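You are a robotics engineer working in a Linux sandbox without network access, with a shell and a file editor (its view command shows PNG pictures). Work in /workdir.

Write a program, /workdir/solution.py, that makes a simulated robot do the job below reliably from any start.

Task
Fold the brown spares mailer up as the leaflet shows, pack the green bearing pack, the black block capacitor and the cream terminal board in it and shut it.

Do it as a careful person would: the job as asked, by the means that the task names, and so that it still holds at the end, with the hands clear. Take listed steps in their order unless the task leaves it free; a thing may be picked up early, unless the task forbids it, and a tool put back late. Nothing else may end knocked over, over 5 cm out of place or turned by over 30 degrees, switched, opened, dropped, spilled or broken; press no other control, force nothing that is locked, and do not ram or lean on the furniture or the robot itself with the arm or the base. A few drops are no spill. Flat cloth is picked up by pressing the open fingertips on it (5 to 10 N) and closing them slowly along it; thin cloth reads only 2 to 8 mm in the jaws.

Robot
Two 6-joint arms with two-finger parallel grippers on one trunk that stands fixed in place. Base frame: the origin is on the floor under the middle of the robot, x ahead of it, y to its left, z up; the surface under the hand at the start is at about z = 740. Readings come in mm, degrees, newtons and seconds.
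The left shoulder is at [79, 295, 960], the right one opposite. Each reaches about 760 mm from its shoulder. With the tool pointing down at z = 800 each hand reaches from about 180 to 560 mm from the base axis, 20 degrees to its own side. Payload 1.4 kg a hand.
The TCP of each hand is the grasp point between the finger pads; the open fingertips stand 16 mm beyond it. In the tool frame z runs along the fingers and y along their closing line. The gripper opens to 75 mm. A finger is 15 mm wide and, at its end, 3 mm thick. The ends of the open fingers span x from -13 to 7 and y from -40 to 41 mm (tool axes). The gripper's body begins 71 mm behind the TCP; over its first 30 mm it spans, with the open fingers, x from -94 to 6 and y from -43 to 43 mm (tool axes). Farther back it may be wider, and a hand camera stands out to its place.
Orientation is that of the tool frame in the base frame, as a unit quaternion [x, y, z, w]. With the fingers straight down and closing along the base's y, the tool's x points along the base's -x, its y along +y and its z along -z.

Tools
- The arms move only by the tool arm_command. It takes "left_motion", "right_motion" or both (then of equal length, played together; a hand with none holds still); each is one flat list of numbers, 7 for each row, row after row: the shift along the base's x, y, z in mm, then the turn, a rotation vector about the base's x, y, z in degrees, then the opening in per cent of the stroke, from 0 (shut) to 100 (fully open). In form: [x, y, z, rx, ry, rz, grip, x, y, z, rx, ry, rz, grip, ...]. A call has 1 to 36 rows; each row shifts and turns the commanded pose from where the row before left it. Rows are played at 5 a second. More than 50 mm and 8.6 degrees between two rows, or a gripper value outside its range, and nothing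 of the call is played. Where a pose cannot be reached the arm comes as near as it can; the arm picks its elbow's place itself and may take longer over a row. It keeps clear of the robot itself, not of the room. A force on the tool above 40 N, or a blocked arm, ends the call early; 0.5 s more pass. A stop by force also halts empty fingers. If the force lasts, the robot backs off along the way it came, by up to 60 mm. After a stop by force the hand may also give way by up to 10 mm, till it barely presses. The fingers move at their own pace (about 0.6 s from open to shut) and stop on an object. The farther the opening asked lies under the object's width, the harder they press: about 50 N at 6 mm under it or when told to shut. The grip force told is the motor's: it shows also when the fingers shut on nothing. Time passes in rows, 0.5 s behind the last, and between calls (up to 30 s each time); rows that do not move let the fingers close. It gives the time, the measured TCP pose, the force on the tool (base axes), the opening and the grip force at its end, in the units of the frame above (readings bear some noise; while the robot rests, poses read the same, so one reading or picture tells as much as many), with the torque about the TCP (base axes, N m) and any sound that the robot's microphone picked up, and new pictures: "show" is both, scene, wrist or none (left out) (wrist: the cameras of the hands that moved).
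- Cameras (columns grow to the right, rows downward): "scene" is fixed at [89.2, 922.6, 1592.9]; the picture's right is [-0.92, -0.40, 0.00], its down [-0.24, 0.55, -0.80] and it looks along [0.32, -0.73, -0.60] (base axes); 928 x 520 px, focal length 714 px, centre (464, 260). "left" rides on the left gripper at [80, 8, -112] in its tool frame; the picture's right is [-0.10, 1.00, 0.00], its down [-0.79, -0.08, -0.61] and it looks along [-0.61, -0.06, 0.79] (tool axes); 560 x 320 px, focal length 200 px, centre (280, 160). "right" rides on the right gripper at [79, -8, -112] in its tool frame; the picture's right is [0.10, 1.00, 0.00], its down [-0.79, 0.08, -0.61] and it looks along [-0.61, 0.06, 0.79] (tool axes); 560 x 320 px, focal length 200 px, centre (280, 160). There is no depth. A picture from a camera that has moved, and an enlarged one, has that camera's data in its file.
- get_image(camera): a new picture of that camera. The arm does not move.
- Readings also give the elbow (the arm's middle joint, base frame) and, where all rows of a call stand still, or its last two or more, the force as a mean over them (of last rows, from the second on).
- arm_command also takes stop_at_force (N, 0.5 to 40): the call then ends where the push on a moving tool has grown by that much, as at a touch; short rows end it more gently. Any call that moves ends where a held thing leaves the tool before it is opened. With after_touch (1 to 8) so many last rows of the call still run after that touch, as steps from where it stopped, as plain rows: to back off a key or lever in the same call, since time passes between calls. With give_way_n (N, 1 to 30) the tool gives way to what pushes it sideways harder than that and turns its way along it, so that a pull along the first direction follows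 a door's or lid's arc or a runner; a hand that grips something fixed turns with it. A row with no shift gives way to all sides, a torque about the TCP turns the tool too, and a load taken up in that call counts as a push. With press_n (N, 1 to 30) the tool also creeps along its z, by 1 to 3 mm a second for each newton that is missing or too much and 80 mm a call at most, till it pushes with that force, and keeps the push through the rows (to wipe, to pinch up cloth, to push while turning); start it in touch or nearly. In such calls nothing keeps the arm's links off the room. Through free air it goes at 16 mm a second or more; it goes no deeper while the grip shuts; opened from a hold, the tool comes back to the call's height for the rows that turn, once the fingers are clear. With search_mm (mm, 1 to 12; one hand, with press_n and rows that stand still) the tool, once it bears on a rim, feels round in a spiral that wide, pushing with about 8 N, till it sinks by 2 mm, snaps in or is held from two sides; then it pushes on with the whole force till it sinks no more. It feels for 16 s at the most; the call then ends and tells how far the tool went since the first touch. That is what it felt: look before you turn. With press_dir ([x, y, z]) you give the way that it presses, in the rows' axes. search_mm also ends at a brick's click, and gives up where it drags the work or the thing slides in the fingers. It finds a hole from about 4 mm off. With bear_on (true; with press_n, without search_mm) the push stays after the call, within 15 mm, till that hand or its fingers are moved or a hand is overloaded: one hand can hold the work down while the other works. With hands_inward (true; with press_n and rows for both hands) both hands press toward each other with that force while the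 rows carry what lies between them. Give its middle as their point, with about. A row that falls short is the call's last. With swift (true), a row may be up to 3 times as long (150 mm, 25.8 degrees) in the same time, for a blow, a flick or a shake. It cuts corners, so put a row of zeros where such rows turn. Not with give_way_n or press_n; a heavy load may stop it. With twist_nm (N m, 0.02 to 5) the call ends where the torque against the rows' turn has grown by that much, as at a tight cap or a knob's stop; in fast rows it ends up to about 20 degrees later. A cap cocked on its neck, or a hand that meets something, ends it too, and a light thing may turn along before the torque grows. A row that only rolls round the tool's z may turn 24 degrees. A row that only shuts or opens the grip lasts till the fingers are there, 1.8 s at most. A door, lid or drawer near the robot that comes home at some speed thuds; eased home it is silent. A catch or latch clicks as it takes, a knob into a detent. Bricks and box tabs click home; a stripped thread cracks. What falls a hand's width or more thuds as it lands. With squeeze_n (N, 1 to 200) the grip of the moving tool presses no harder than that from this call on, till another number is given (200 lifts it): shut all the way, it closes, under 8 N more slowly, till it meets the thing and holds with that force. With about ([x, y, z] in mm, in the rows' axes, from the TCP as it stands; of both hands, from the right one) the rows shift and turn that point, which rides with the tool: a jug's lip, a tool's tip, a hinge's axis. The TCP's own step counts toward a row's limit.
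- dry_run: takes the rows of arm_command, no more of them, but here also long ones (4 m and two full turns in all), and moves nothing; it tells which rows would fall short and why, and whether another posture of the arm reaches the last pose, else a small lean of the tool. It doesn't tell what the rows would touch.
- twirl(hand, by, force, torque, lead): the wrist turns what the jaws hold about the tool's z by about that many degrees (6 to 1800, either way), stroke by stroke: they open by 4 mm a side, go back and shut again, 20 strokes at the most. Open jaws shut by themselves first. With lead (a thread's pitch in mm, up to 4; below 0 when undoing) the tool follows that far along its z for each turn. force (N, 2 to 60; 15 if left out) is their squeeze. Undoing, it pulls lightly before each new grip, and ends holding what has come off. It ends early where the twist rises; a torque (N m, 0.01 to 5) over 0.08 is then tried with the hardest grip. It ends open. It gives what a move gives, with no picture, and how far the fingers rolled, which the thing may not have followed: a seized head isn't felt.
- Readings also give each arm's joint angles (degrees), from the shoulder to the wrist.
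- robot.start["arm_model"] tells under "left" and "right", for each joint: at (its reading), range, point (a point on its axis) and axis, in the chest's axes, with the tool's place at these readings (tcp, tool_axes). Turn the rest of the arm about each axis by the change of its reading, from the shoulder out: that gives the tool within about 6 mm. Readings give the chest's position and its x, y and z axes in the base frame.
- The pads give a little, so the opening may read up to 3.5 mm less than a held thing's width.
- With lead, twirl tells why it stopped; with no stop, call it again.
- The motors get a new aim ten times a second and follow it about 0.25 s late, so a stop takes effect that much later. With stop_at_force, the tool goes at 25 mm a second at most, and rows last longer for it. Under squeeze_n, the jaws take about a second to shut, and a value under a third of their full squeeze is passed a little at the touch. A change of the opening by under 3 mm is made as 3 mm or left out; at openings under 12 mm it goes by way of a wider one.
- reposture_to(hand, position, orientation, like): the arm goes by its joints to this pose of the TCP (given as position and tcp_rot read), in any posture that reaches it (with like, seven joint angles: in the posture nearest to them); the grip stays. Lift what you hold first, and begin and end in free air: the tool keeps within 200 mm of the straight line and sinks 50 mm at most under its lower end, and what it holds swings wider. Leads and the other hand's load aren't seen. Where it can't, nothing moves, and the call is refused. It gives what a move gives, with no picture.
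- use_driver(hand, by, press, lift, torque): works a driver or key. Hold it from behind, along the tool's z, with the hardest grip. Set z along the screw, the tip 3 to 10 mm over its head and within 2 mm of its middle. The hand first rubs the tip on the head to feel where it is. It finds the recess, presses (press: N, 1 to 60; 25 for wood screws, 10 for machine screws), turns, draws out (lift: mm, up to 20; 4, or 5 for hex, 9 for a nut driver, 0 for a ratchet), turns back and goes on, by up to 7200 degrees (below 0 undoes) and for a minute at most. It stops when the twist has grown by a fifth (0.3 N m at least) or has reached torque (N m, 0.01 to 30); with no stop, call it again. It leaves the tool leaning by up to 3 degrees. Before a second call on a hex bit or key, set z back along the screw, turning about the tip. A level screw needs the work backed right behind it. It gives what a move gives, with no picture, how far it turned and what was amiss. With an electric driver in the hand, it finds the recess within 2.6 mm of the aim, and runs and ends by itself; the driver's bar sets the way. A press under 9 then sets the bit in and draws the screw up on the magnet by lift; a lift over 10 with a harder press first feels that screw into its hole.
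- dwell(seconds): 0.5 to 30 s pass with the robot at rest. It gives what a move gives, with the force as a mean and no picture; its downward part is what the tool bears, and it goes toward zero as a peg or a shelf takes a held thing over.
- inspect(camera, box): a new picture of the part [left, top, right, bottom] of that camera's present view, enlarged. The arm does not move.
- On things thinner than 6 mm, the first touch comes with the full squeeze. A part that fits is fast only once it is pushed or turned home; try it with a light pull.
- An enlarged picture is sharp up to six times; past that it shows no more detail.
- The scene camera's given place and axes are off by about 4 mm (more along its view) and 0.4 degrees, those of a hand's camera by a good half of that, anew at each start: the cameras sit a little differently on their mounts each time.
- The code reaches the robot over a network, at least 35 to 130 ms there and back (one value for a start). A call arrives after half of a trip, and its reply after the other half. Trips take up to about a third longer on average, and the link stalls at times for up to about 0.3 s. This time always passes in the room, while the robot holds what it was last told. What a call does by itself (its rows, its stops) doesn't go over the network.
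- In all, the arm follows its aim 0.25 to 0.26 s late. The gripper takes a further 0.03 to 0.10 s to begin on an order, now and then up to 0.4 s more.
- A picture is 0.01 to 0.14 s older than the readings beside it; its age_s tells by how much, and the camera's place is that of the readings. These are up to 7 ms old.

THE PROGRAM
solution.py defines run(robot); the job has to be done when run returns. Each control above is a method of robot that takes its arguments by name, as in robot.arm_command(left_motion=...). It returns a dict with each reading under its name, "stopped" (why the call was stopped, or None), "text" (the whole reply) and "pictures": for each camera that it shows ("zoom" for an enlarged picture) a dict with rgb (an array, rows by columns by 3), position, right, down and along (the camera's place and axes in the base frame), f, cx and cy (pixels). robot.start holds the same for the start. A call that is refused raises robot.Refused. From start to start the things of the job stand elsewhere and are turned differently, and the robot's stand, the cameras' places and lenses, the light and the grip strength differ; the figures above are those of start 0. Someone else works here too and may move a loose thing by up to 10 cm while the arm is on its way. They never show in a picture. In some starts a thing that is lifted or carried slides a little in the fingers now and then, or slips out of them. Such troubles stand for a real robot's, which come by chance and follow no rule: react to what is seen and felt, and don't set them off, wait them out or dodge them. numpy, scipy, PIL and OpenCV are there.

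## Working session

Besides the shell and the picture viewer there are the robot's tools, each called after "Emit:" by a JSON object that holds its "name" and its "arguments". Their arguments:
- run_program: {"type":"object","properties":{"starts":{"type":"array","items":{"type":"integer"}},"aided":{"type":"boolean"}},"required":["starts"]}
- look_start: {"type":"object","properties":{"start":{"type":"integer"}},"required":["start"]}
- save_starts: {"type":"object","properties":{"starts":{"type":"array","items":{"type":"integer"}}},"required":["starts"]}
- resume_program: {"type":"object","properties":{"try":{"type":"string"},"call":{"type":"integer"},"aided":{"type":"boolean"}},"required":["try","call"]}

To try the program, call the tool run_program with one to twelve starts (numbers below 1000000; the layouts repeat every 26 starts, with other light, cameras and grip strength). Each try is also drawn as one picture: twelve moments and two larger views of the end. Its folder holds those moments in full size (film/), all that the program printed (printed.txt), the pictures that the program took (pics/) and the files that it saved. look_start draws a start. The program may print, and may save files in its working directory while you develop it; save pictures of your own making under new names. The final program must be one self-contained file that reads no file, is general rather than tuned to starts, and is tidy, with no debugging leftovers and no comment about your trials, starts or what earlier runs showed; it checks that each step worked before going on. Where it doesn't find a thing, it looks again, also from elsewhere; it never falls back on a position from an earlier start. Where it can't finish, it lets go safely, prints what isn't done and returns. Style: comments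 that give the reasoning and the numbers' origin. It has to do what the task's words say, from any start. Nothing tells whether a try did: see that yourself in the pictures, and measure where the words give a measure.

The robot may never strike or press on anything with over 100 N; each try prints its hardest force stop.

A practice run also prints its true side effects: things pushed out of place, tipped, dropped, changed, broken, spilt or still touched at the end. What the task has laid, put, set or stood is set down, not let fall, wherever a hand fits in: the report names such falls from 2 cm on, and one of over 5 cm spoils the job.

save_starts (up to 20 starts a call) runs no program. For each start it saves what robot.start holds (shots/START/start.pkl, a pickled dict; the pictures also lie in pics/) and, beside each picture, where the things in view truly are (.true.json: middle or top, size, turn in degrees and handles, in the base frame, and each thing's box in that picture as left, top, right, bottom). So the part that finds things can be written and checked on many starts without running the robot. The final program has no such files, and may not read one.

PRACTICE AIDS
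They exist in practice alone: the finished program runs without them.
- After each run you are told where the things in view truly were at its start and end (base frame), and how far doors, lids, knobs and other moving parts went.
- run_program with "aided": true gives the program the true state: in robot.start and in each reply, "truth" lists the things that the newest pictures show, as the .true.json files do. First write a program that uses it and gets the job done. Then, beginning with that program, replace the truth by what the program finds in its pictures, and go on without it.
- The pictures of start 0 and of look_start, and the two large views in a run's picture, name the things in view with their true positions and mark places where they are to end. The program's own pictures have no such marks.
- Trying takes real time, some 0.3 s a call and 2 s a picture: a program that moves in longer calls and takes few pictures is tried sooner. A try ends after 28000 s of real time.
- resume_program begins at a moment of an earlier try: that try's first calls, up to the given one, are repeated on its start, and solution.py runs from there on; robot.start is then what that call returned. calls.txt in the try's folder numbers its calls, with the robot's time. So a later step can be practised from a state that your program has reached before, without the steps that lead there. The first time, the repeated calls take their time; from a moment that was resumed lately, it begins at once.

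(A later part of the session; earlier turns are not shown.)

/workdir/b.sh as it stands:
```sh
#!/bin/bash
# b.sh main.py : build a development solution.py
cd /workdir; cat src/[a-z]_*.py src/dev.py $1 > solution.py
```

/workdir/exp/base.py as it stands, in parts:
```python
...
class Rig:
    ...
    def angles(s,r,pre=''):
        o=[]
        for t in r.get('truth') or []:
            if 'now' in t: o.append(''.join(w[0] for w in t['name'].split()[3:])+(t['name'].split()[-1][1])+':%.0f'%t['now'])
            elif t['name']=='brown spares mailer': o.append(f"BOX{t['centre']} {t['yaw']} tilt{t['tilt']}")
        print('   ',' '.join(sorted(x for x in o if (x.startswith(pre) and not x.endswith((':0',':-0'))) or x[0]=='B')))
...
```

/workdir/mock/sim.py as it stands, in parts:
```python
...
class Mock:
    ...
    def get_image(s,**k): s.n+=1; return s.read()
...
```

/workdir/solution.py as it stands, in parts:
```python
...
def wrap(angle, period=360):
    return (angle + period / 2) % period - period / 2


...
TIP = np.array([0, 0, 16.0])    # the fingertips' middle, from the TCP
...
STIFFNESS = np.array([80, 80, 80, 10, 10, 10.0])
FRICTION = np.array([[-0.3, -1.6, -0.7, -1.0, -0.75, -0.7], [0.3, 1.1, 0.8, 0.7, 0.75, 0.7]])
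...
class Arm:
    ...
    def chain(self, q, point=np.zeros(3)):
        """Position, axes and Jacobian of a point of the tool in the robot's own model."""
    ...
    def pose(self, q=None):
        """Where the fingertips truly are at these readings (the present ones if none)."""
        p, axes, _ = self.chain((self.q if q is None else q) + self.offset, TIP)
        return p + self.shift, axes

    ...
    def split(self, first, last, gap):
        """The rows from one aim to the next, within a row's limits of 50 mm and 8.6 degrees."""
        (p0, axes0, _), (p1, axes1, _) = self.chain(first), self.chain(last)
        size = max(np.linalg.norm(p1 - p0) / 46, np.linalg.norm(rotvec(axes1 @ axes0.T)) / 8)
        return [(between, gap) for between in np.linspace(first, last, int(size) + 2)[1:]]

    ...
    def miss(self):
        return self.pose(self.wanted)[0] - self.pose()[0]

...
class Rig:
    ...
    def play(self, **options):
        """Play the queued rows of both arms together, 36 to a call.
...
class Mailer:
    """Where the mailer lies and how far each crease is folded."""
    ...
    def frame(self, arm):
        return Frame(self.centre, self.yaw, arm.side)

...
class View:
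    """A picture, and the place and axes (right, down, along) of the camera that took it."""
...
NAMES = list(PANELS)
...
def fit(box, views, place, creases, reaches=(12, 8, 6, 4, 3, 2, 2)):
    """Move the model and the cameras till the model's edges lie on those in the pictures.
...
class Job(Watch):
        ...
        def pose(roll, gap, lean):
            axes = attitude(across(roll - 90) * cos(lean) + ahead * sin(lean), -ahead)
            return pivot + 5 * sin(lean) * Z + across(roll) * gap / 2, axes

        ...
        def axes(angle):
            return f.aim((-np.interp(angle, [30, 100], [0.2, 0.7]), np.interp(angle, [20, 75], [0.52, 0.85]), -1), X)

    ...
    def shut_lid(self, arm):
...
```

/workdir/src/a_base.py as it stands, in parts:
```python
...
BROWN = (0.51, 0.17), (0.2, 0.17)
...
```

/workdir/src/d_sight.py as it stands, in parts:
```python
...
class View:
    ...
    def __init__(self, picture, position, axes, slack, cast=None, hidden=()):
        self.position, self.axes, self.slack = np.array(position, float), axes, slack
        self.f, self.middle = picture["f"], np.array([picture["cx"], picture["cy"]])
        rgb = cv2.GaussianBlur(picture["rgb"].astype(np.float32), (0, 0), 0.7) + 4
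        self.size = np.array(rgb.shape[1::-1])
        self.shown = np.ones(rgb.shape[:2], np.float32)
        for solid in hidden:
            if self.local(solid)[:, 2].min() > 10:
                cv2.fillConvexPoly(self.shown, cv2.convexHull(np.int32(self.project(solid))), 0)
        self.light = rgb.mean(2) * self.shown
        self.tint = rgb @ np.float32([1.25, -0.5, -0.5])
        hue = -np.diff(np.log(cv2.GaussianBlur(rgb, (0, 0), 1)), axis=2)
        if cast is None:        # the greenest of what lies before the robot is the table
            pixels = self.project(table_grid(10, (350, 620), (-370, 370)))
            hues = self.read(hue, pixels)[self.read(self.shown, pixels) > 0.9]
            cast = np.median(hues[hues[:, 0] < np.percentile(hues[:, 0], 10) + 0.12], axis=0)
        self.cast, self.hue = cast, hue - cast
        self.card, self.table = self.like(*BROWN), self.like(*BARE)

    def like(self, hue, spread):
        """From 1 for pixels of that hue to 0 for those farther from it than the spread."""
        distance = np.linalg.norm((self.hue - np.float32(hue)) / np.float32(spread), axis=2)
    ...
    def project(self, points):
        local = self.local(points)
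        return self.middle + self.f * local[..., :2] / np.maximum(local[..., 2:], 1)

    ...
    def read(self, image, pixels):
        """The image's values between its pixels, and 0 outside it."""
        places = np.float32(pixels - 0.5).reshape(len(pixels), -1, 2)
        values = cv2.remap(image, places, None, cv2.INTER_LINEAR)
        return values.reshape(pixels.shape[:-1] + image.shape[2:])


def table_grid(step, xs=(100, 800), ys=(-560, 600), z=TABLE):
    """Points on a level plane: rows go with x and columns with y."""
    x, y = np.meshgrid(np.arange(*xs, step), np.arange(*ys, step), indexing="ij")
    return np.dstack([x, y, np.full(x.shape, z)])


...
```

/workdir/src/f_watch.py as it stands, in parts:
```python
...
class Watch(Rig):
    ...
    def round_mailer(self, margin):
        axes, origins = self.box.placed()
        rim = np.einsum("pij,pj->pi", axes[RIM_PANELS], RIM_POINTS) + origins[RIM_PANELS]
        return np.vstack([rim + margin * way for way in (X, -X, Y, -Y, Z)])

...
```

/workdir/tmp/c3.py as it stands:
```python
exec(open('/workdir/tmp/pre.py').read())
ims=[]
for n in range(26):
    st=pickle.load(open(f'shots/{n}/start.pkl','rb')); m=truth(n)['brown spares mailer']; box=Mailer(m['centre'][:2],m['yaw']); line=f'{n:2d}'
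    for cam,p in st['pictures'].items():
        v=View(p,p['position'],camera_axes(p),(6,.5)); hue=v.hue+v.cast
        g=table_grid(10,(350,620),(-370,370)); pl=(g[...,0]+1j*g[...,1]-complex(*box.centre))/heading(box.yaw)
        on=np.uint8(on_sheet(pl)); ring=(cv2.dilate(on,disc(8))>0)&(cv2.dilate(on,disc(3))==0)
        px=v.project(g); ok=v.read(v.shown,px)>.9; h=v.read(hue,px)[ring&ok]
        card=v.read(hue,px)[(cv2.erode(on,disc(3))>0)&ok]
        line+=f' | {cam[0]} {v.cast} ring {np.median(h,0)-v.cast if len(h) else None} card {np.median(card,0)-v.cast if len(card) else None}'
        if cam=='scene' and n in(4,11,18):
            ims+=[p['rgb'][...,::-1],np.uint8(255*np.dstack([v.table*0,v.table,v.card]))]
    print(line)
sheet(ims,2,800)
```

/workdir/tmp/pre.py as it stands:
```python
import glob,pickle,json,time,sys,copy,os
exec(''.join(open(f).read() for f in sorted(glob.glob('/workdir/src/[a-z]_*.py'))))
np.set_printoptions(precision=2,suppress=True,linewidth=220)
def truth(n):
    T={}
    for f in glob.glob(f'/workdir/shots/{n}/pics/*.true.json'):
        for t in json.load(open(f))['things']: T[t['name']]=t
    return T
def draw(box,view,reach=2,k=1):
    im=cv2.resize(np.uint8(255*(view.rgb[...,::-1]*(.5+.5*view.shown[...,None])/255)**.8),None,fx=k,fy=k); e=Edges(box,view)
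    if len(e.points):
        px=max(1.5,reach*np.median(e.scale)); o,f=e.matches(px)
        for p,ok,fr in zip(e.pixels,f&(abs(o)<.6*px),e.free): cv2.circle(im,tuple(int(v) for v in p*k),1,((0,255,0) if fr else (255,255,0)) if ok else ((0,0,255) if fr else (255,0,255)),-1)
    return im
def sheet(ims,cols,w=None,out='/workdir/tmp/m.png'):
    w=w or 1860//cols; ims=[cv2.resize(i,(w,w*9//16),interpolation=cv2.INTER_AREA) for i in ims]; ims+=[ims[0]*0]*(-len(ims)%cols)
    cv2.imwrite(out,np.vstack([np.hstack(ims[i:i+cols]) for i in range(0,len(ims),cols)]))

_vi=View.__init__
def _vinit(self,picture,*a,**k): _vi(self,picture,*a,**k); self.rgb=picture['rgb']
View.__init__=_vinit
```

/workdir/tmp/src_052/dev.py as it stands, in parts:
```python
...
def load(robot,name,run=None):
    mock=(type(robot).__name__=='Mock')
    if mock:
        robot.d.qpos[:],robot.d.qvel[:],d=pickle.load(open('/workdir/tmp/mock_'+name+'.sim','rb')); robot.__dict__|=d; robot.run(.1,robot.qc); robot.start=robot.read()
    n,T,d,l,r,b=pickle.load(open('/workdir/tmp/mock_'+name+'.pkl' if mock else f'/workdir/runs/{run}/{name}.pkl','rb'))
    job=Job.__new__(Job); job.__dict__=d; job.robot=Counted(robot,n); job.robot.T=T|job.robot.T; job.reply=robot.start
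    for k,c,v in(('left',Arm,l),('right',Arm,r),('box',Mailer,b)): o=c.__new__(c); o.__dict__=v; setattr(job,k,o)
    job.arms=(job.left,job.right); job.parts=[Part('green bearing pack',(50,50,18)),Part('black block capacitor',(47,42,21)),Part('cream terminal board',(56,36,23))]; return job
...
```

View /workdir/tmp/m.png

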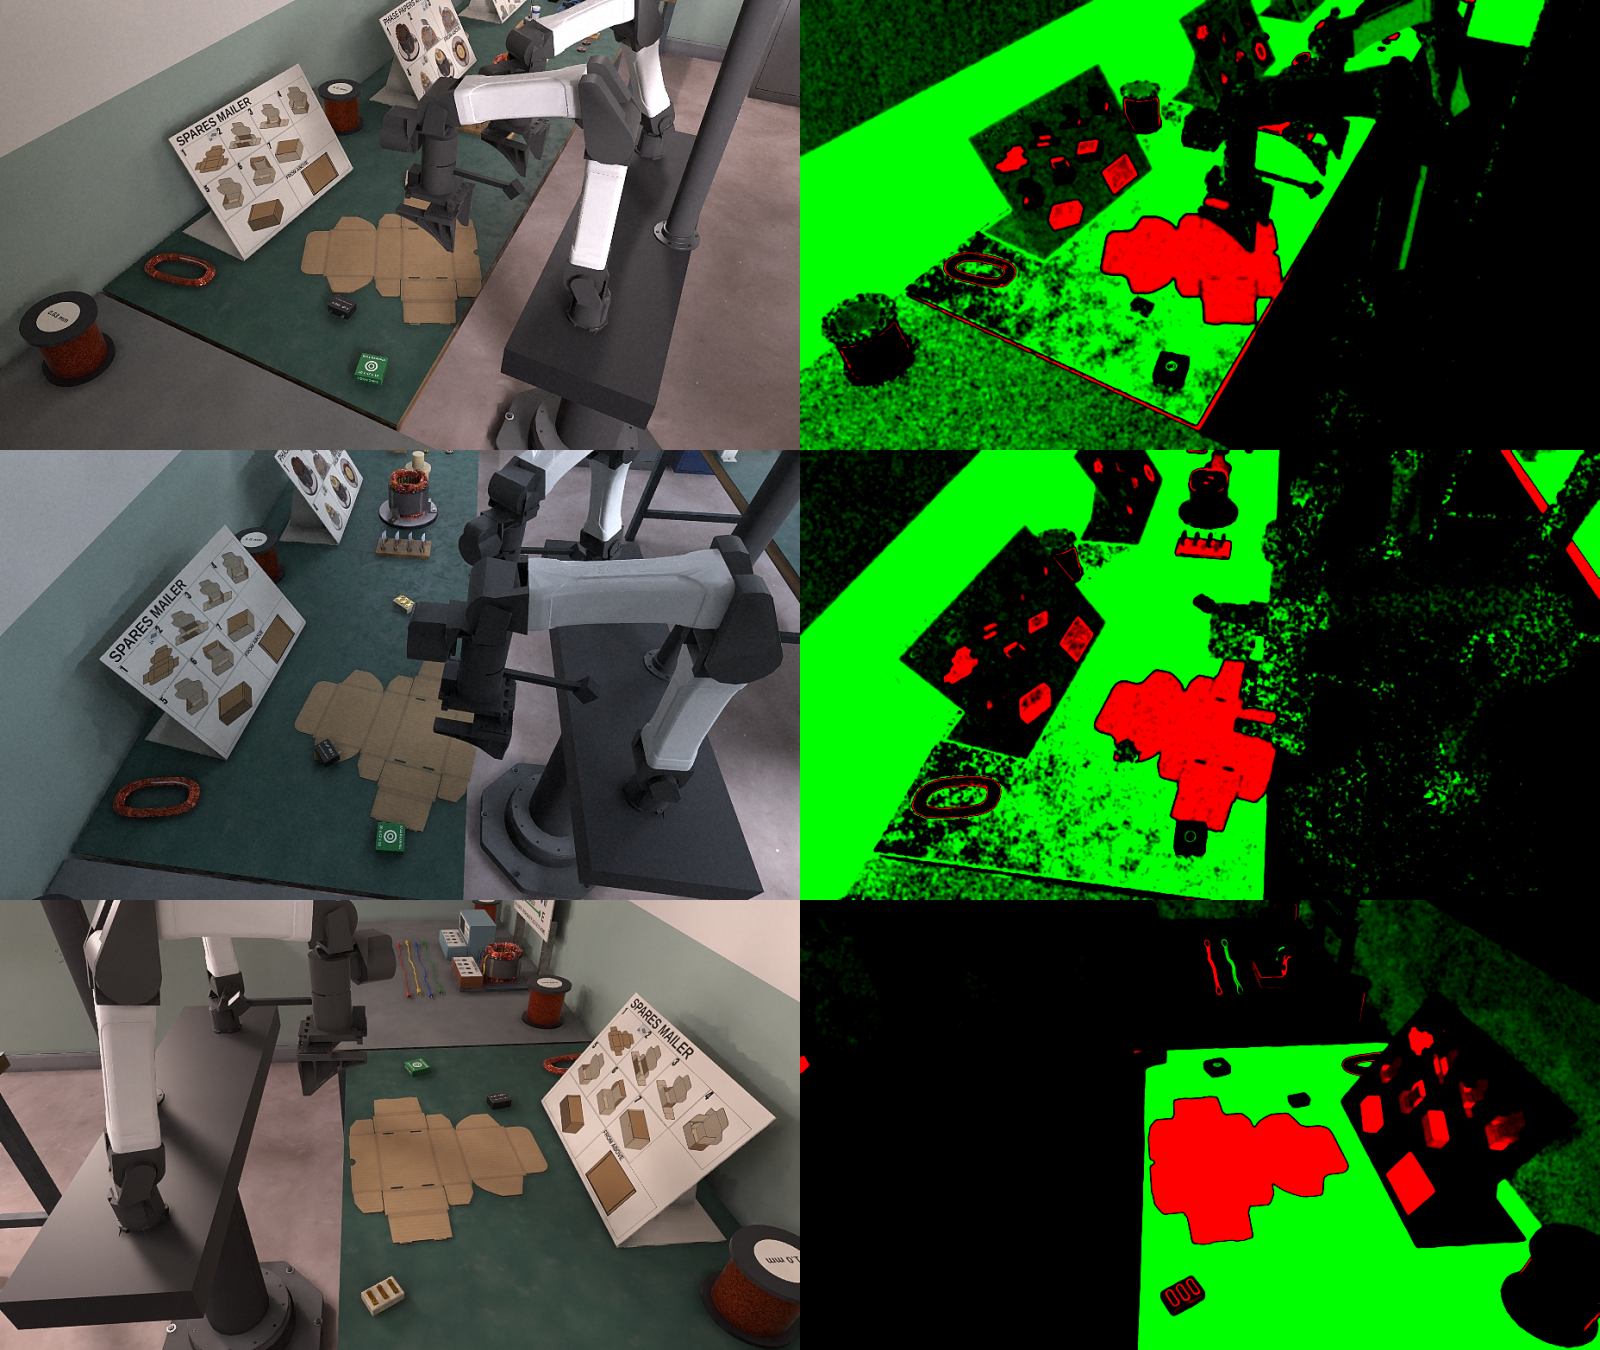

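```bash
cd /workdir; python3 - <<'E'
import re
p='src/d_sight.py'; s=open(p).read()
old=s[s.index("        if cast is None:"):s.index("        self.cast, self.hue = cast")]
new='''        if cast is None:
            # The greenest of what lies before the robot is the table. Its sheen pales that hue by
            # up to 0.15, so the card, which is matt, then puts the cast right.
            pixels = self.project(table_grid(10, (350, 620), (-370, 370)))
            hues = self.read(hue, pixels)[self.read(self.shown, pixels) > 0.9]
            cast = np.median(hues[hues[:, 0] < np.percentile(hues[:, 0], 10) + 0.12], axis=0)
            card = hues[np.linalg.norm(hues - cast - BROWN[0], axis=1) < 0.18]
            cast = np.float32(np.median(card, axis=0) - BROWN[0]) if len(card) > 30 else cast
'''
open(p,'w').write(s.replace(old,new))
E
OMP_NUM_THREADS=1 timeout 300 python3 tmp/c3.py | cut -c1-200 | sed -n '5p;11,12p;15,16p'; cat tmp/h5.py tmp/h6.py
```

```text
 4 | s [-0.27  0.09] ring [ 0.32 -0.09] card [0.51 0.17] | r [-0.25  0.11] ring [0.26 0.  ] card [0.51 0.16] | l [-0.29  0.1 ] ring [ 0.07 -0.01] card [0.51 0.17]
10 | s [-0.23  0.11] ring [ 0.15 -0.05] card [0.51 0.17] | r [-0.32  0.07] ring [ 0.02 -0.  ] card [0.5  0.15] | l [-0.39  0.04] ring [ 0.03 -0.02] card [0.51 0.17]
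11 | s [-0.38  0.01] ring [ 0.11 -0.04] card [0.51 0.17] | r [-0.33  0.02] ring [0. 0.] card [0.5  0.16] | l [-0.33  0.05] ring [ 0.06 -0.01] card [0.51 0.17]
14 | s [-0.33  0.06] ring [ 0.14 -0.04] card [0.51 0.17] | r [-0.35  0.05] ring [-0. -0.] card [0.51 0.17] | l [-0.36  0.05] ring [ 0.07 -0.02] card [0.51 0.17]
15 | s [-0.31  0.09] ring [ 0.09 -0.02] card [0.51 0.17] | r [-0.34  0.07] ring [0.02 0.  ] card [0.51 0.16] | l [-0.32  0.07] ring [ 0.07 -0.01] card [0.51 0.17]
exec(open('/workdir/tmp/pre.py').read())
S={}; ims=[]
for n in range(26):
    s=pickle.load(open(f'shots/{n}/start.pkl','rb')); T=truth(n); m=T['brown spares mailer']; box=Mailer(m['centre'][:2],m['yaw']); views=[]
    for cam in('scene','left','right'):
        pic=s['pictures'][cam]; hid=()
        if cam!='scene':
            a=Arm(s,cam); hid=a.hand()
        v=View(pic,pic['position'],camera_axes(pic),(6,.5) if cam=='scene' else (30,5),hidden=hid)
        k,w=max(((fit(box,[w:=copy.copy(v)],FIXED,{},WIDE)[0][0],w),),key=lambda x:x[0])
        if k>=90: views.append(w)
        if n<3: ims.append(draw(box,w))
    S[n]=views; line=f'{n} v{len(views)}'
    for part in the_parts():
        t=T[part.name]; t0=time.time()
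        R=[match_part(part,views,c,TABLE) for c in part_candidates(part,views)]; R.sort(key=lambda r:-r[0]); sc,c,yaw=R[0]
        other=[r[0] for r in R if np.linalg.norm(r[1]-t['centre'][:2])>30]
        line+=f" | {sc:.2f}/{max(other,default=0):.2f} {c-t['centre'][:2]} {wrap(yaw-t['yaw'],[90,360,180][['g','b','c'].index(part.name[0])]):.0f}"
    print(line,f'{time.time()-t0:.1f}s')
pickle.dump(S,open('tmp/S.pkl','wb')); sheet(ims,3)
exec(open('/workdir/tmp/pre.py').read())
S=pickle.load(open('tmp/S.pkl','rb')); rows=[]
for n,i in ((18,0),(24,0),(16,0),(4,2),(8,2),(21,2),(2,1)):
    part=the_parts()[i]; t=truth(n)[part.name]; g=table_grid(.5,*(np.array(t['centre'][:2])[:,None]+[-50,50]),750); r=[]
    for v in S[n]:
        px=v.project(g); e=v.read(part_evidence(part,v),px); r+=[np.uint8(255*(v.read(v.rgb,px)[...,::-1]/255)**.7),np.dstack([np.uint8(127+127*e)]*3),np.uint8(np.clip(v.read(v.hue,px)[...,[1,1,0]]*[600,600,300]+100,0,255))]
    rows.append(np.hstack((r+[r[0]*0]*9)[:9]))
cv2.imwrite('tmp/m.png',np.vstack(rows))
```

View /workdir/tmp/m.png

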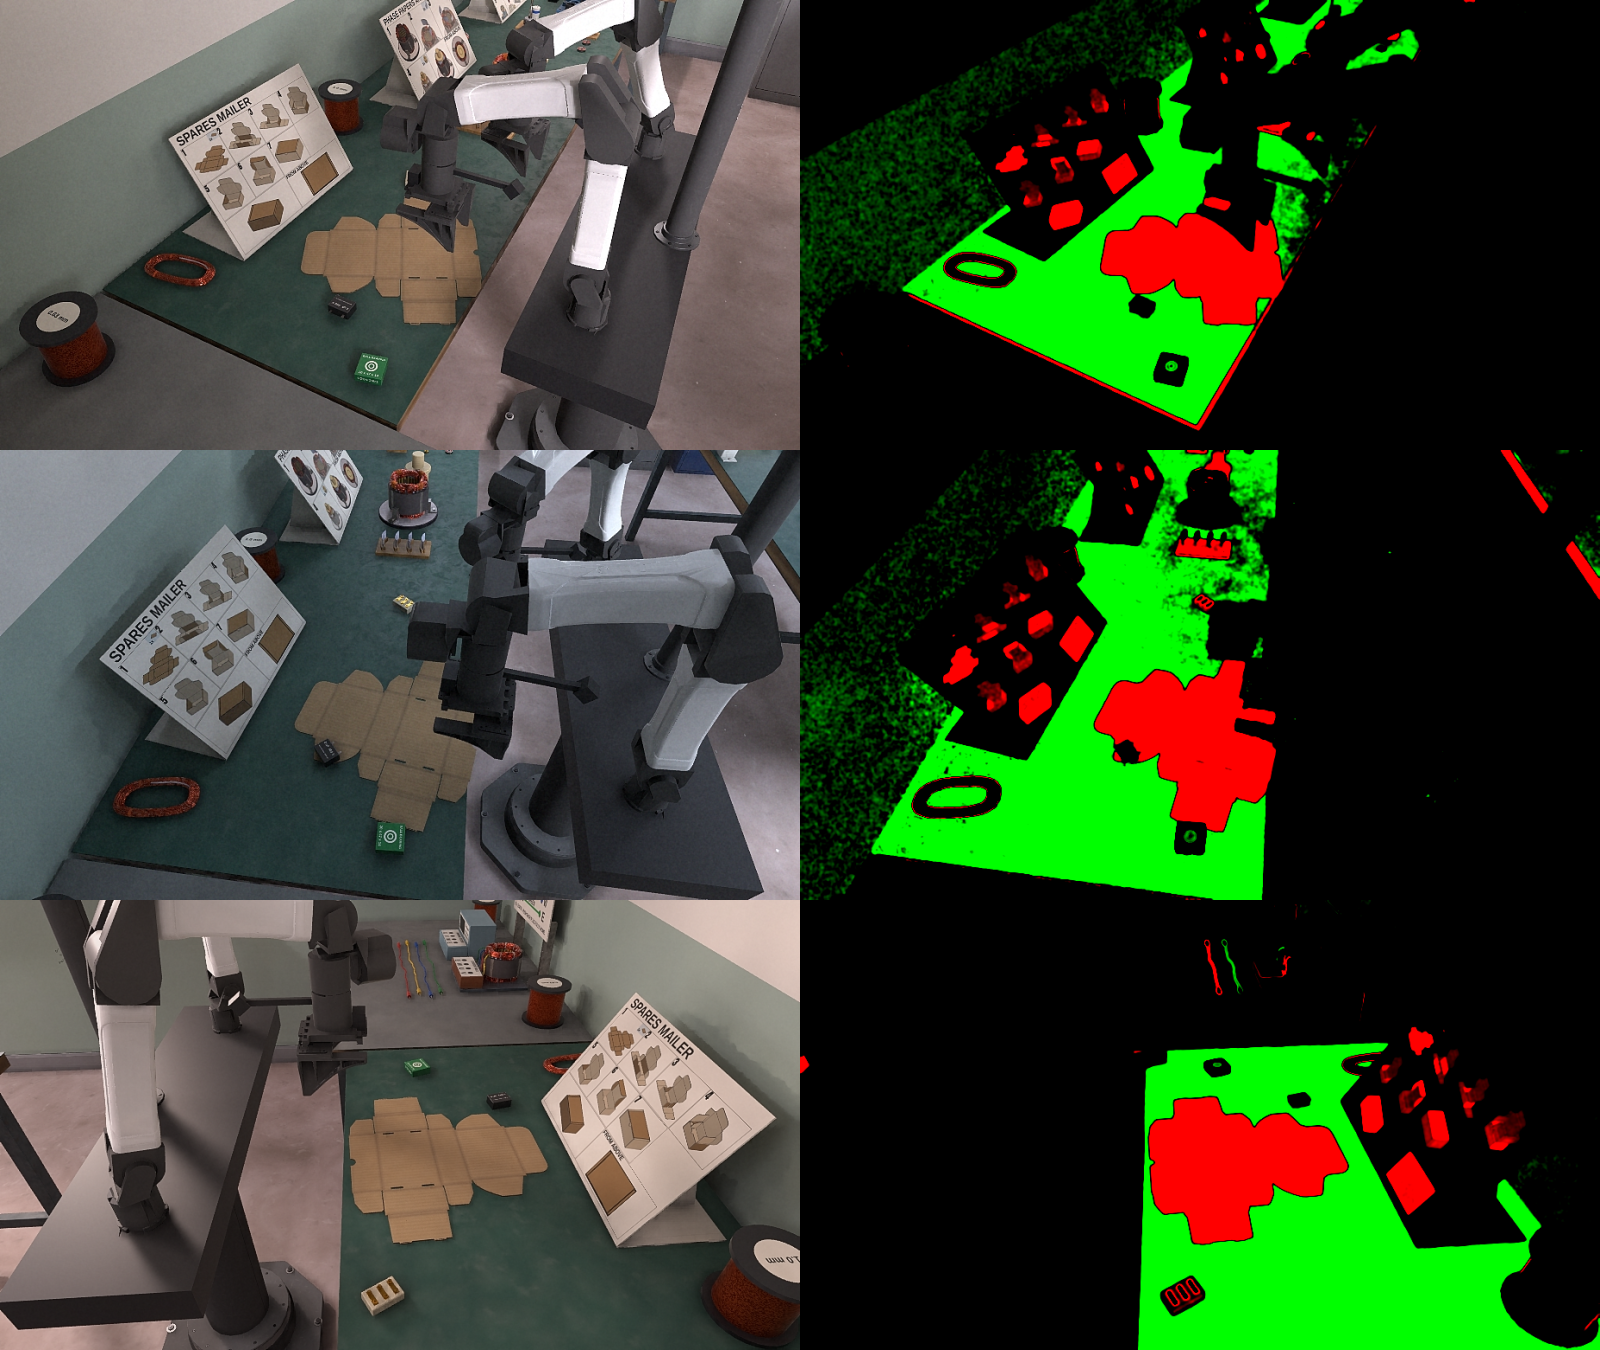

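```bash
cd /workdir; OMP_NUM_THREADS=1 timeout 500 python3 tmp/h5.py 2>&1 | cut -c1-150; cat runs/053_start0/printed.txt | head -30; python3 -c "
import json;d=json.load(open('/workdir/shots/18/pics/'+sorted(__import__('os').listdir('/workdir/shots/18/pics'))[-1]))
for t in d['things'][:40]: print({k:v for k,v in t.items() if k not in('box',)})
" | cut -c1-260 | head -24
```

```text
0 v3 | 1.71/0.00 [ 1. -1.] 0 | 1.62/1.37 [0. 0.] 2 | 1.80/0.93 [ 1. -1.] -1 2.5s
1 v3 | 1.79/0.00 [2. 1.] 1 | 1.20/0.66 [ 1. -9.] 178 | 1.86/0.50 [-1.  0.] -1 3.1s
2 v3 | 1.79/0.00 [1. 1.] 1 | 1.25/1.10 [ 1. 10.] -172 | 1.41/0.54 [2. 0.] 2 2.4s
3 v2 | 1.76/0.00 [1. 2.] 2 | 1.53/1.19 [3. 1.] -11 | 1.84/0.70 [-2.  2.] 0 1.9s
4 v3 | 1.78/0.00 [2. 0.] -2 | 1.60/1.04 [2. 0.] 1 | 1.65/0.79 [ 2. -1.] 1 2.7s
5 v3 | 1.59/0.00 [2. 0.] -1 | 1.29/0.88 [2. 2.] -2 | 1.71/0.84 [ 1. -1.] 3 3.3s
6 v3 | 1.68/0.00 [ 0. -2.] -1 | 1.71/0.86 [ 0. -2.] -1 | 1.43/0.91 [ 5. -1.] -4 3.2s
7 v3 | 1.80/0.00 [0. 0.] 1 | 1.68/1.08 [ 0. -1.] 1 | 1.47/0.75 [1. 0.] -1 2.1s
8 v3 | 1.69/0.00 [-1.  1.] 0 | 1.44/1.19 [1. 1.] -1 | 1.25/1.09 [4. 0.] 1 3.7s
9 v3 | 1.74/0.46 [3. 0.] 1 | 1.57/0.92 [ 3. -1.] -3 | 1.17/0.73 [1. 0.] -2 2.4s
10 v3 | 1.70/0.00 [ 2. -1.] -1 | 1.63/1.11 [ 2. -2.] -1 | 1.55/0.87 [2. 0.] 3 2.4s
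11 v3 | 1.70/0.00 [0. 0.] -4 | 1.46/1.12 [ 1. -2.] -3 | 1.57/0.82 [ 0. -2.] -2 1.7s
12 v3 | 1.81/0.00 [ 0. -1.] 2 | 1.51/0.80 [0. 5.] -177 | 1.75/0.75 [ 3. -1.] -2 3.2s
13 v3 | 1.55/0.55 [3. 1.] 1 | 1.42/0.73 [4. 1.] 3 | 1.77/0.64 [-2.  1.] 1 2.9s
14 v3 | 1.77/0.00 [ 2. -2.] 0 | 1.51/1.10 [ 1. -4.] -3 | 1.33/0.69 [-1. -3.] 0 2.0s
15 v3 | 1.65/0.00 [3. 1.] 2 | 1.46/1.15 [0. 2.] 1 | 1.33/0.86 [4. 0.] 0 2.8s
16 v3 | 1.54/0.00 [0. 0.] -1 | 1.65/1.19 [-1. -1.] -1 | 1.48/0.59 [ 2. -1.] -4 2.1s
17 v3 | 1.64/0.00 [ 2. -1.] -1 | 0.99/0.99 [ -52. -284.] 119 | 1.77/0.85 [2. 1.] -3 2.2s
18 v3 | 1.73/0.00 [-1.  2.] 1 | 1.71/1.08 [1. 5.] -4 | 1.80/0.90 [1. 2.] -1 2.0s
19 v3 | 1.49/0.70 [ 2. -1.] 2 | 1.15/1.06 [ 0. -1.] 2 | 1.81/0.60 [-1.  1.] 0 2.1s
20 v3 | 1.81/0.00 [0. 0.] 1 | 1.52/0.99 [2. 0.] -4 | 1.85/0.62 [1. 1.] 0 2.1s
21 v3 | 1.68/0.00 [ 0. -1.] -1 | 1.61/1.26 [ 2. -2.] -1 | 1.71/0.82 [-1. -1.] -2 2.9s
22 v3 | 1.63/0.00 [1. 2.] 1 | 1.62/0.98 [-2. -2.] 1 | 1.59/0.69 [1. 0.] -3 2.9s
23 v3 | 1.76/0.00 [2. 0.] 0 | 1.25/0.99 [ 3. -1.] 6 | 1.87/0.86 [1. 0.] 1 2.1s
24 v3 | 1.75/0.00 [0. 1.] 0 | 1.71/1.09 [-1. -1.] 0 | 1.72/0.73 [3. 0.] 1 2.5s
25 v3 | 1.75/0.00 [2. 0.] 0 | 1.66/0.99 [ 2. -1.] -3 | 1.79/0.78 [2. 0.] -1 2.4s
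   sight 159
   sight 225
left [0.1] [-0.8 -1.3 -0.1 -0.8  0.2  1.3] [-6.5 -3.  -5.7] [-0.2 -0.1  0.1 -0.   0.   0. ]
   sight 224
right [0.2] [-0.2 -2.4 -0.4 -1.5  1.2  1.2] [-11.4   8.3  -9.5] [ 0.4 -0.2  0.1 -0.  -0.  -0. ]
   sight 187
   sight 189
   sight 194
   sight 183
   sight 208
   sight 192
   sight 196
   sight 182
   sight 179
   sight 169
   sight 179
   sight 154
   sight 177
   sight 147
   sight 201
   sight 148
   sight 222
left [1.6 3.4 1.4 3.9 3.9 2.1 4.7 4.2 7.1 2.5] [ 0.2 -0.5  0.7 -2.6  0.2  2.1] [-12.1   6.3   1. ] [-0.  -0.4  2.9  0.   0.1  0.1]
   sight 222
right [2.2 3.  2.8 4.4 3.4 2.5 4.3 4.1 5.9 2.3] [ 0.  -0.8  1.1 -4.8  1.3  1.4] [-22.4   7.4   2.3] [-1.9 -1.7 -2.7  0.1 -0.1  0. ]
   sight 170
   sight 175
   sight 137
   sight 166
   sight 218
{'name': 'brown spares mailer', 'centre': [469.0, -72.0, 741.0], 'size': [176.0, 113.0, 3.0], 'yaw': -87.0, 'tilt': 0, 'foot_top_z': [740.0, 743.0]}
{'name': 'green bearing pack', 'centre': [523.0, 262.0, 749.0], 'size': [50.0, 50.0, 18.0], 'yaw': -70.0, 'tilt': 0, 'foot_top_z': [740.0, 758.0]}
{'name': 'brown spares mailer inside', 'top': [473.0, -72.0, 743.0], 'size': [132.0, 86.0], 'yaw': -87.0}
{'name': 'black block capacitor', 'centre': [696.0, 104.0, 750.0], 'size': [47.0, 42.0, 21.0], 'yaw': 13.0, 'tilt': 0, 'foot_top_z': [740.0, 761.0]}
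{'name': 'cream terminal board', 'centre': [407.0, -386.0, 751.0], 'size': [56.0, 36.0, 23.0], 'yaw': -152.0, 'tilt': 0, 'foot_top_z': [740.0, 763.0]}
{'name': 'brown spares mailer right front ear', 'centre': [391.0, -186.0, 741.0], 'handles': [[395.0, -205.0, 741.0]], 'moves': 'turns', 'axis': [-1.0, -0.05, 0.0], 'pivot': [387.0, -161.0, 741.0], 'now': -0.0, 'shut_open': [90.0, 0.0]}
{'name': 'brown spares mailer front wall', 'centre': [384.0, -76.0, 741.0], 'moves': 'turns', 'axis': [-0.05, 1.0, 0.0], 'pivot': [413.0, -75.0, 741.0], 'now': 0.0, 'shut_open': [90.0, 0.0]}
{'name': 'brown spares mailer right outer wall', 'centre': [475.0, -189.0, 741.0], 'moves': 'turns', 'axis': [-1.0, -0.05, 0.0], 'pivot': [474.0, -160.0, 741.0], 'now': -0.0, 'shut_open': [90.0, 0.0]}
{'name': 'brown spares mailer left front ear', 'centre': [380.0, 33.0, 741.0], 'handles': [[383.0, 53.0, 741.0]], 'moves': 'turns', 'axis': [1.0, 0.05, 0.0], 'pivot': [379.0, 8.0, 741.0], 'now': -0.0, 'shut_open': [90.0, 0.0]}
{'name': 'brown spares mailer right wall top', 'centre': [477.0, -222.0, 741.0], 'moves': 'turns', 'axis': [-1.0, -0.05, 0.0], 'pivot': [476.0, -218.0, 741.0], 'now': 0.0, 'shut_open': [90.0, 0.0]}
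{'name': 'brown spares mailer right inner wall', 'centre': [478.0, -254.0, 741.0], 'handles': [[479.0, -274.0, 741.0]], 'moves': 'turns', 'axis': [-1.0, -0.05, 0.0], 'pivot': [477.0, -225.0, 741.0], 'now': 0.0, 'shut_open': [90.0, 0.0]}
{'name': 'brown spares mailer left outer wall', 'centre': [463.0, 45.0, 741.0], 'moves': 'turns', 'axis': [1.0, 0.05, 0.0], 'pivot': [465.0, 16.0, 741.0], 'now': -0.0, 'shut_open': [90.0, 0.0]}
{'name': 'brown spares mailer right back ear', 'centre': [559.0, -178.0, 741.0], 'handles': [[556.0, -197.0, 741.0]], 'moves': 'turns', 'axis': [-1.0, -0.05, 0.0], 'pivot': [560.0, -153.0, 741.0], 'now': 0.0, 'shut_open': [90.0, 0.0]}
{'name': 'brown spares mailer back wall', 'centre': [555.0, -68.0, 741.0], 'moves': 'turns', 'axis': [0.05, -1.0, 0.0], 'pivot': [526.0, -69.0, 741.0], 'now': -0.0, 'shut_open': [90.0, 0.0]}
{'name': 'brown spares mailer left wall top', 'centre': [462.0, 78.0, 741.0], 'moves': 'turns', 'axis': [1.0, 0.05, 0.0], 'pivot': [462.0, 74.0, 741.0], 'now': 0.0, 'shut_open': [90.0, 0.0]}
{'name': 'brown spares mailer left inner wall', 'centre': [460.0, 109.0, 741.0], 'handles': [[459.0, 130.0, 741.0]], 'moves': 'turns', 'axis': [1.0, 0.05, 0.0], 'pivot': [462.0, 81.0, 741.0], 'now': 0.0, 'shut_open': [90.0, 0.0]}
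```

```bash
cd /workdir; cp src/dev.py tmp/dev_old.py; cat > src/dev.py <<'E'

# ======== development only
import pickle, sys, traceback, builtins, time
np.set_printoptions(precision=1, suppress=True, linewidth=200)
def print(*a,**k):
    with open('log.txt','a') as f: builtins.print(*a,**k,file=f)
class Counted:
    def __init__(s,robot,n=0): s.robot=robot; s.n=n; s.start=robot.start; s.Refused=robot.Refused; s.T={}; s.told={}; s.gauge=np.zeros(2); s.eat(robot.start)
    def eat(s,r):
        s.seen=set()
        for t in r.get('truth') or []: n=t['name'].replace('brown spares mailer ','').replace(' flap',''); s.T[n]=t; s.seen.add(n)
    def __getattr__(s,k):
        if k.startswith('_'): raise AttributeError(k)
        f=getattr(s.robot,k)
        def call(**kw):
            s.n+=1; r=f(**kw); s.eat(r)
            for l in r['text'].split('\n'):
                if l=='taken' or 'cx and cy' in l or 'stops so far' in l: continue
                if ':' not in l or 'reach' in l or 'stop' in l or 'sound' in l or 'heard' in l: print('  !!',s.n,l[:260])
            return r
        return call
def short(n): return ''.join(w[0] for w in n.split()).upper() if ' ' in n else n
def true_box(job):
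    T=job.robot.T; m=T['brown spares mailer']; b=Mailer(m['centre'][:2]+job.robot.gauge,m['yaw']); b.angles|={n:T[n]['now'] for n in b.angles if n in T}; return b
def tell(job,tag=''):
    rb=job.robot; T=rb.T
    if 'brown spares mailer' not in T: return print(f"[{tag}] c{rb.n} t{job.reply['t']:.0f}")
    m=T['brown spares mailer']; b=true_box(job); new={n:t['now'] for n,t in sorted(T.items()) if 'now' in t and n in rb.seen and abs(t['now']-rb.told.get(n,0))>1.4}; rb.told|=new
    print(f"[{tag}] c{rb.n} t{job.reply['t']:.0f} box({b.centre[0]:.0f},{b.centre[1]:.0f},{m['yaw']:.0f},tilt{m['tilt']:.0f})",' '.join(f"{short(n)}{v:.0f}" for n,v in new.items()))
    for p in job.parts:
        if p.name in rb.seen:
            t=T[p.name]; c=np.array(t['centre'])+[*rb.gauge,0]
            if np.linalg.norm(c-rb.told.get(p.name,0))>2.5:
                f=b.frame(job.right); rb.told[p.name]=c; print('     ',p.name[:5],c,'yaw',t['yaw'],'in box',f.axes.T@(c-f.origin),'%.0f tilt %.0f'%(wrap(t['yaw']-b.yaw),t['tilt']))
_vi=View.__init__
def _vinit(self,picture,*a,**k):
    _vi(self,picture,*a,**k); self.args=({k:picture[k] for k in('f','cx','cy')}|{'png':cv2.imencode('.png',picture['rgb'][...,::-1])[1]},copy.deepcopy(a),k)
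View.__init__=_vinit
def freeze(o):
    if type(o) in(Arm,Mailer,Part,Table): return ('obj',type(o).__name__,o.__dict__)
    if type(o) is View: return ('view',o.args,o.position,o.axes,o.cast)
    if type(o) is dict: return {k:freeze(v) for k,v in o.items()}
    if type(o) is list: return [freeze(v) for v in o]
    return o
def thaw(o):
    if type(o) is tuple and o and isinstance(o[0],str) and o[0]=='obj': c=globals()[o[1]]; n=c.__new__(c); n.__dict__=o[2]; return n
    if type(o) is tuple and o and isinstance(o[0],str) and o[0]=='view':
        p,a,k=o[1]; v=View(p|{'rgb':cv2.imdecode(p['png'],1)[...,::-1]},*a,**k); v.position,v.axes=o[2:4]; return v
    if type(o) is dict: return {k:thaw(v) for k,v in o.items()}
    if type(o) is list: return [thaw(v) for v in o]
    return o
def record(job,kind,views,**more):
    aided='brown spares mailer' in job.robot.T
    pickle.dump(freeze(dict(views=list(views),box=job.box,parts=job.parts,true=true_box(job) if aided else None,T=job.robot.T,gauge=job.robot.gauge,**more)),open(f'{kind}{job.robot.n:03d}.pkl','wb'))
def shot(job,views,tag):
    I=[cv2.resize(cv2.imdecode(v.args[0]['png'],1),(560,320)) for v in views]
    cv2.imwrite(f'z{job.robot.n:03d}.jpg',cv2.putText(np.hstack(I),f'{job.robot.n} {tag}',(5,25),0,.8,(0,255,255),2))
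def differ(b,t): return f"d({b.centre[0]-t.centre[0]:.1f},{b.centre[1]-t.centre[1]:.1f},{wrap(b.yaw-t.yaw):.1f}) "+' '.join(f'{short(n)}{b.angles[n]-t.angles[n]:+.0f}' for n in NAMES if abs(b.angles[n]-t.angles[n])>2.5)
def truth_look(job,expected={}):
    job.box.angles|=expected
    views=job.views(job.round_mailer(60)); record(job,'look',views,expected=expected); job.robot.seen=set(job.robot.T); tag=' '.join(map(short,expected)); tell(job,'look '+tag); shot(job,views,tag)
    t=true_box(job); b=copy.deepcopy(t); found,_=fit(b,views,(5,2),dict.fromkeys(NAMES[1:],4.)); print('      fit',found,differ(b,t))
    job.box=t
    if np.linalg.norm(b.centre-t.centre)<3.5 and abs(b.yaw-t.yaw)<2: t.centre,t.yaw=b.centre,b.yaw
def save(job,name):
    job.play(); rb=job.robot
    pickle.dump((rb.n,rb.T,rb.gauge,freeze({k:v for k,v in job.__dict__.items() if k not in('robot','arms','reply')})),open(name+'.pkl','wb')); print('CHECKPOINT',name,'call',rb.n)
def load(robot,name,run):
    n,T,g,d=pickle.load(open(f'/workdir/runs/{run}/{name}.pkl','rb'))
    job=Job.__new__(Job); job.__dict__=thaw(d); job.robot=Counted(robot,n); job.robot.T=T|job.robot.T; job.robot.gauge=g; job.reply=robot.start; job.arms=(job.left,job.right); return job
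def probe(job,arm,tag='',pic=()):
    job.play()
    if pic and 'brown spares mailer' in job.robot.T:
        I=[]; seen=set()
        for cam in pic: I.append(cv2.resize(job.robot.get_image(camera=cam)['pictures'][cam]['rgb'][...,::-1],(560,320))); seen|=job.robot.seen
        job.robot.seen=seen; cv2.imwrite(f'z{job.robot.n:03d}.jpg',cv2.putText(np.hstack(I),f'{job.robot.n} {tag}',(5,25),0,.8,(0,255,255),2))
    tell(job,tag); a=arm; f=job.box.frame(a)
    J=a.chain(a.q+a.offset,TIP)[2]; lag=np.where(a.heading>0,a.friction[1],a.friction[0])*(a.heading!=0)
    tau=np.radians(a.aim-a.q-lag)*STIFFNESS; w=1/(STIFFNESS*np.abs(FRICTION).mean(0)); F=np.linalg.lstsq(J[:3].T/1000*w[:,None],tau*w,rcond=None)[0]
    print('     ',a.name[0],'tip',f.axes.T@(a.pose()[0]-f.origin),'miss',f.axes.T@a.miss(),'F',f.axes.T@F,'dq',a.wanted-a.q,'gap',a.opening)
Job.probe=probe
_cal=Job.calibrate
def calibrate(job):
    views=_cal(job); T=job.robot.T
    if 'brown spares mailer' in T: m=T['brown spares mailer']; job.robot.gauge=job.box.centre-m['centre'][:2]; print('gauge',job.robot.gauge,job.box.yaw-m['yaw'])
    job.robot.seen=set(T); tell(job,'calibrated'); record(job,'survey',views); return views
Job.calibrate=calibrate
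_spot=Job.spot
def spot(job,part,views,guesses,*a,**k):
    record(job,'spot'+part.name[0],views if len(views)<8 else [],guesses=[np.array(g) for g in guesses]); ok=_spot(job,part,views,guesses,*a,**k)
    if len(views)==1: shot(job,views,part.name)
    if part.name in job.robot.T and ok: t=job.robot.T[part.name]; print('      err',part.centre-job.robot.gauge-t['centre'][:2],wrap(part.yaw-t['yaw'],dict(g=90,b=360,c=180)[part.name[0]]))
    return ok
Job.spot=spot
_flat=Job.look_flat
def look_flat(job): _flat(job); job.robot.seen=set(job.robot.T); tell(job,'flat')
Job.look_flat=look_flat
def guarded(job,steps):
    try:
        for name in steps: t=time.process_time(); (getattr(job,name) if isinstance(name,str) else name)(); print(f'== {name} done, cpu {time.process_time()-t:.0f}')
    except Exception:
        print(traceback.format_exc()); builtins.print('FAILED',traceback.format_exc()[-200:])
        for a in job.arms: a.rows=[]
        job.probe(job.right,'failed',['scene','left','right'])
E
cat > t/a.py <<'E'
Job.look=truth_look
def run(robot):
    job=Job(Counted(robot))
    guarded(job,['set_out',lambda:save(job,'placed'),'walls','sides','pack',lambda:save(job,'packed'),'flaps',lambda:job.shut_lid(job.right)])
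E
./b.sh t/a.py; python3 -c "
import solution,pickle
class R:
    start=pickle.load(open('shots/18/start.pkl','rb')); Refused=Exception
j=solution.Job(solution.Counted(R())); j.box=solution.Mailer((400,0),-90); print(j.eyes.keys())
d=solution.thaw(pickle.loads(pickle.dumps(solution.freeze({k:v for k,v in j.__dict__.items() if k not in('robot','arms','reply')})))); print(d.keys(), d['eyes']['left'].cast, j.eyes['left'].cast)
"; rm -f log.txt
```

```text
dict_keys(['scene', 'right', 'left'])
dict_keys(['left', 'right', 'parts', 'eyes', 'box']) [-0.3  0.1] [-0.3  0.1]
```

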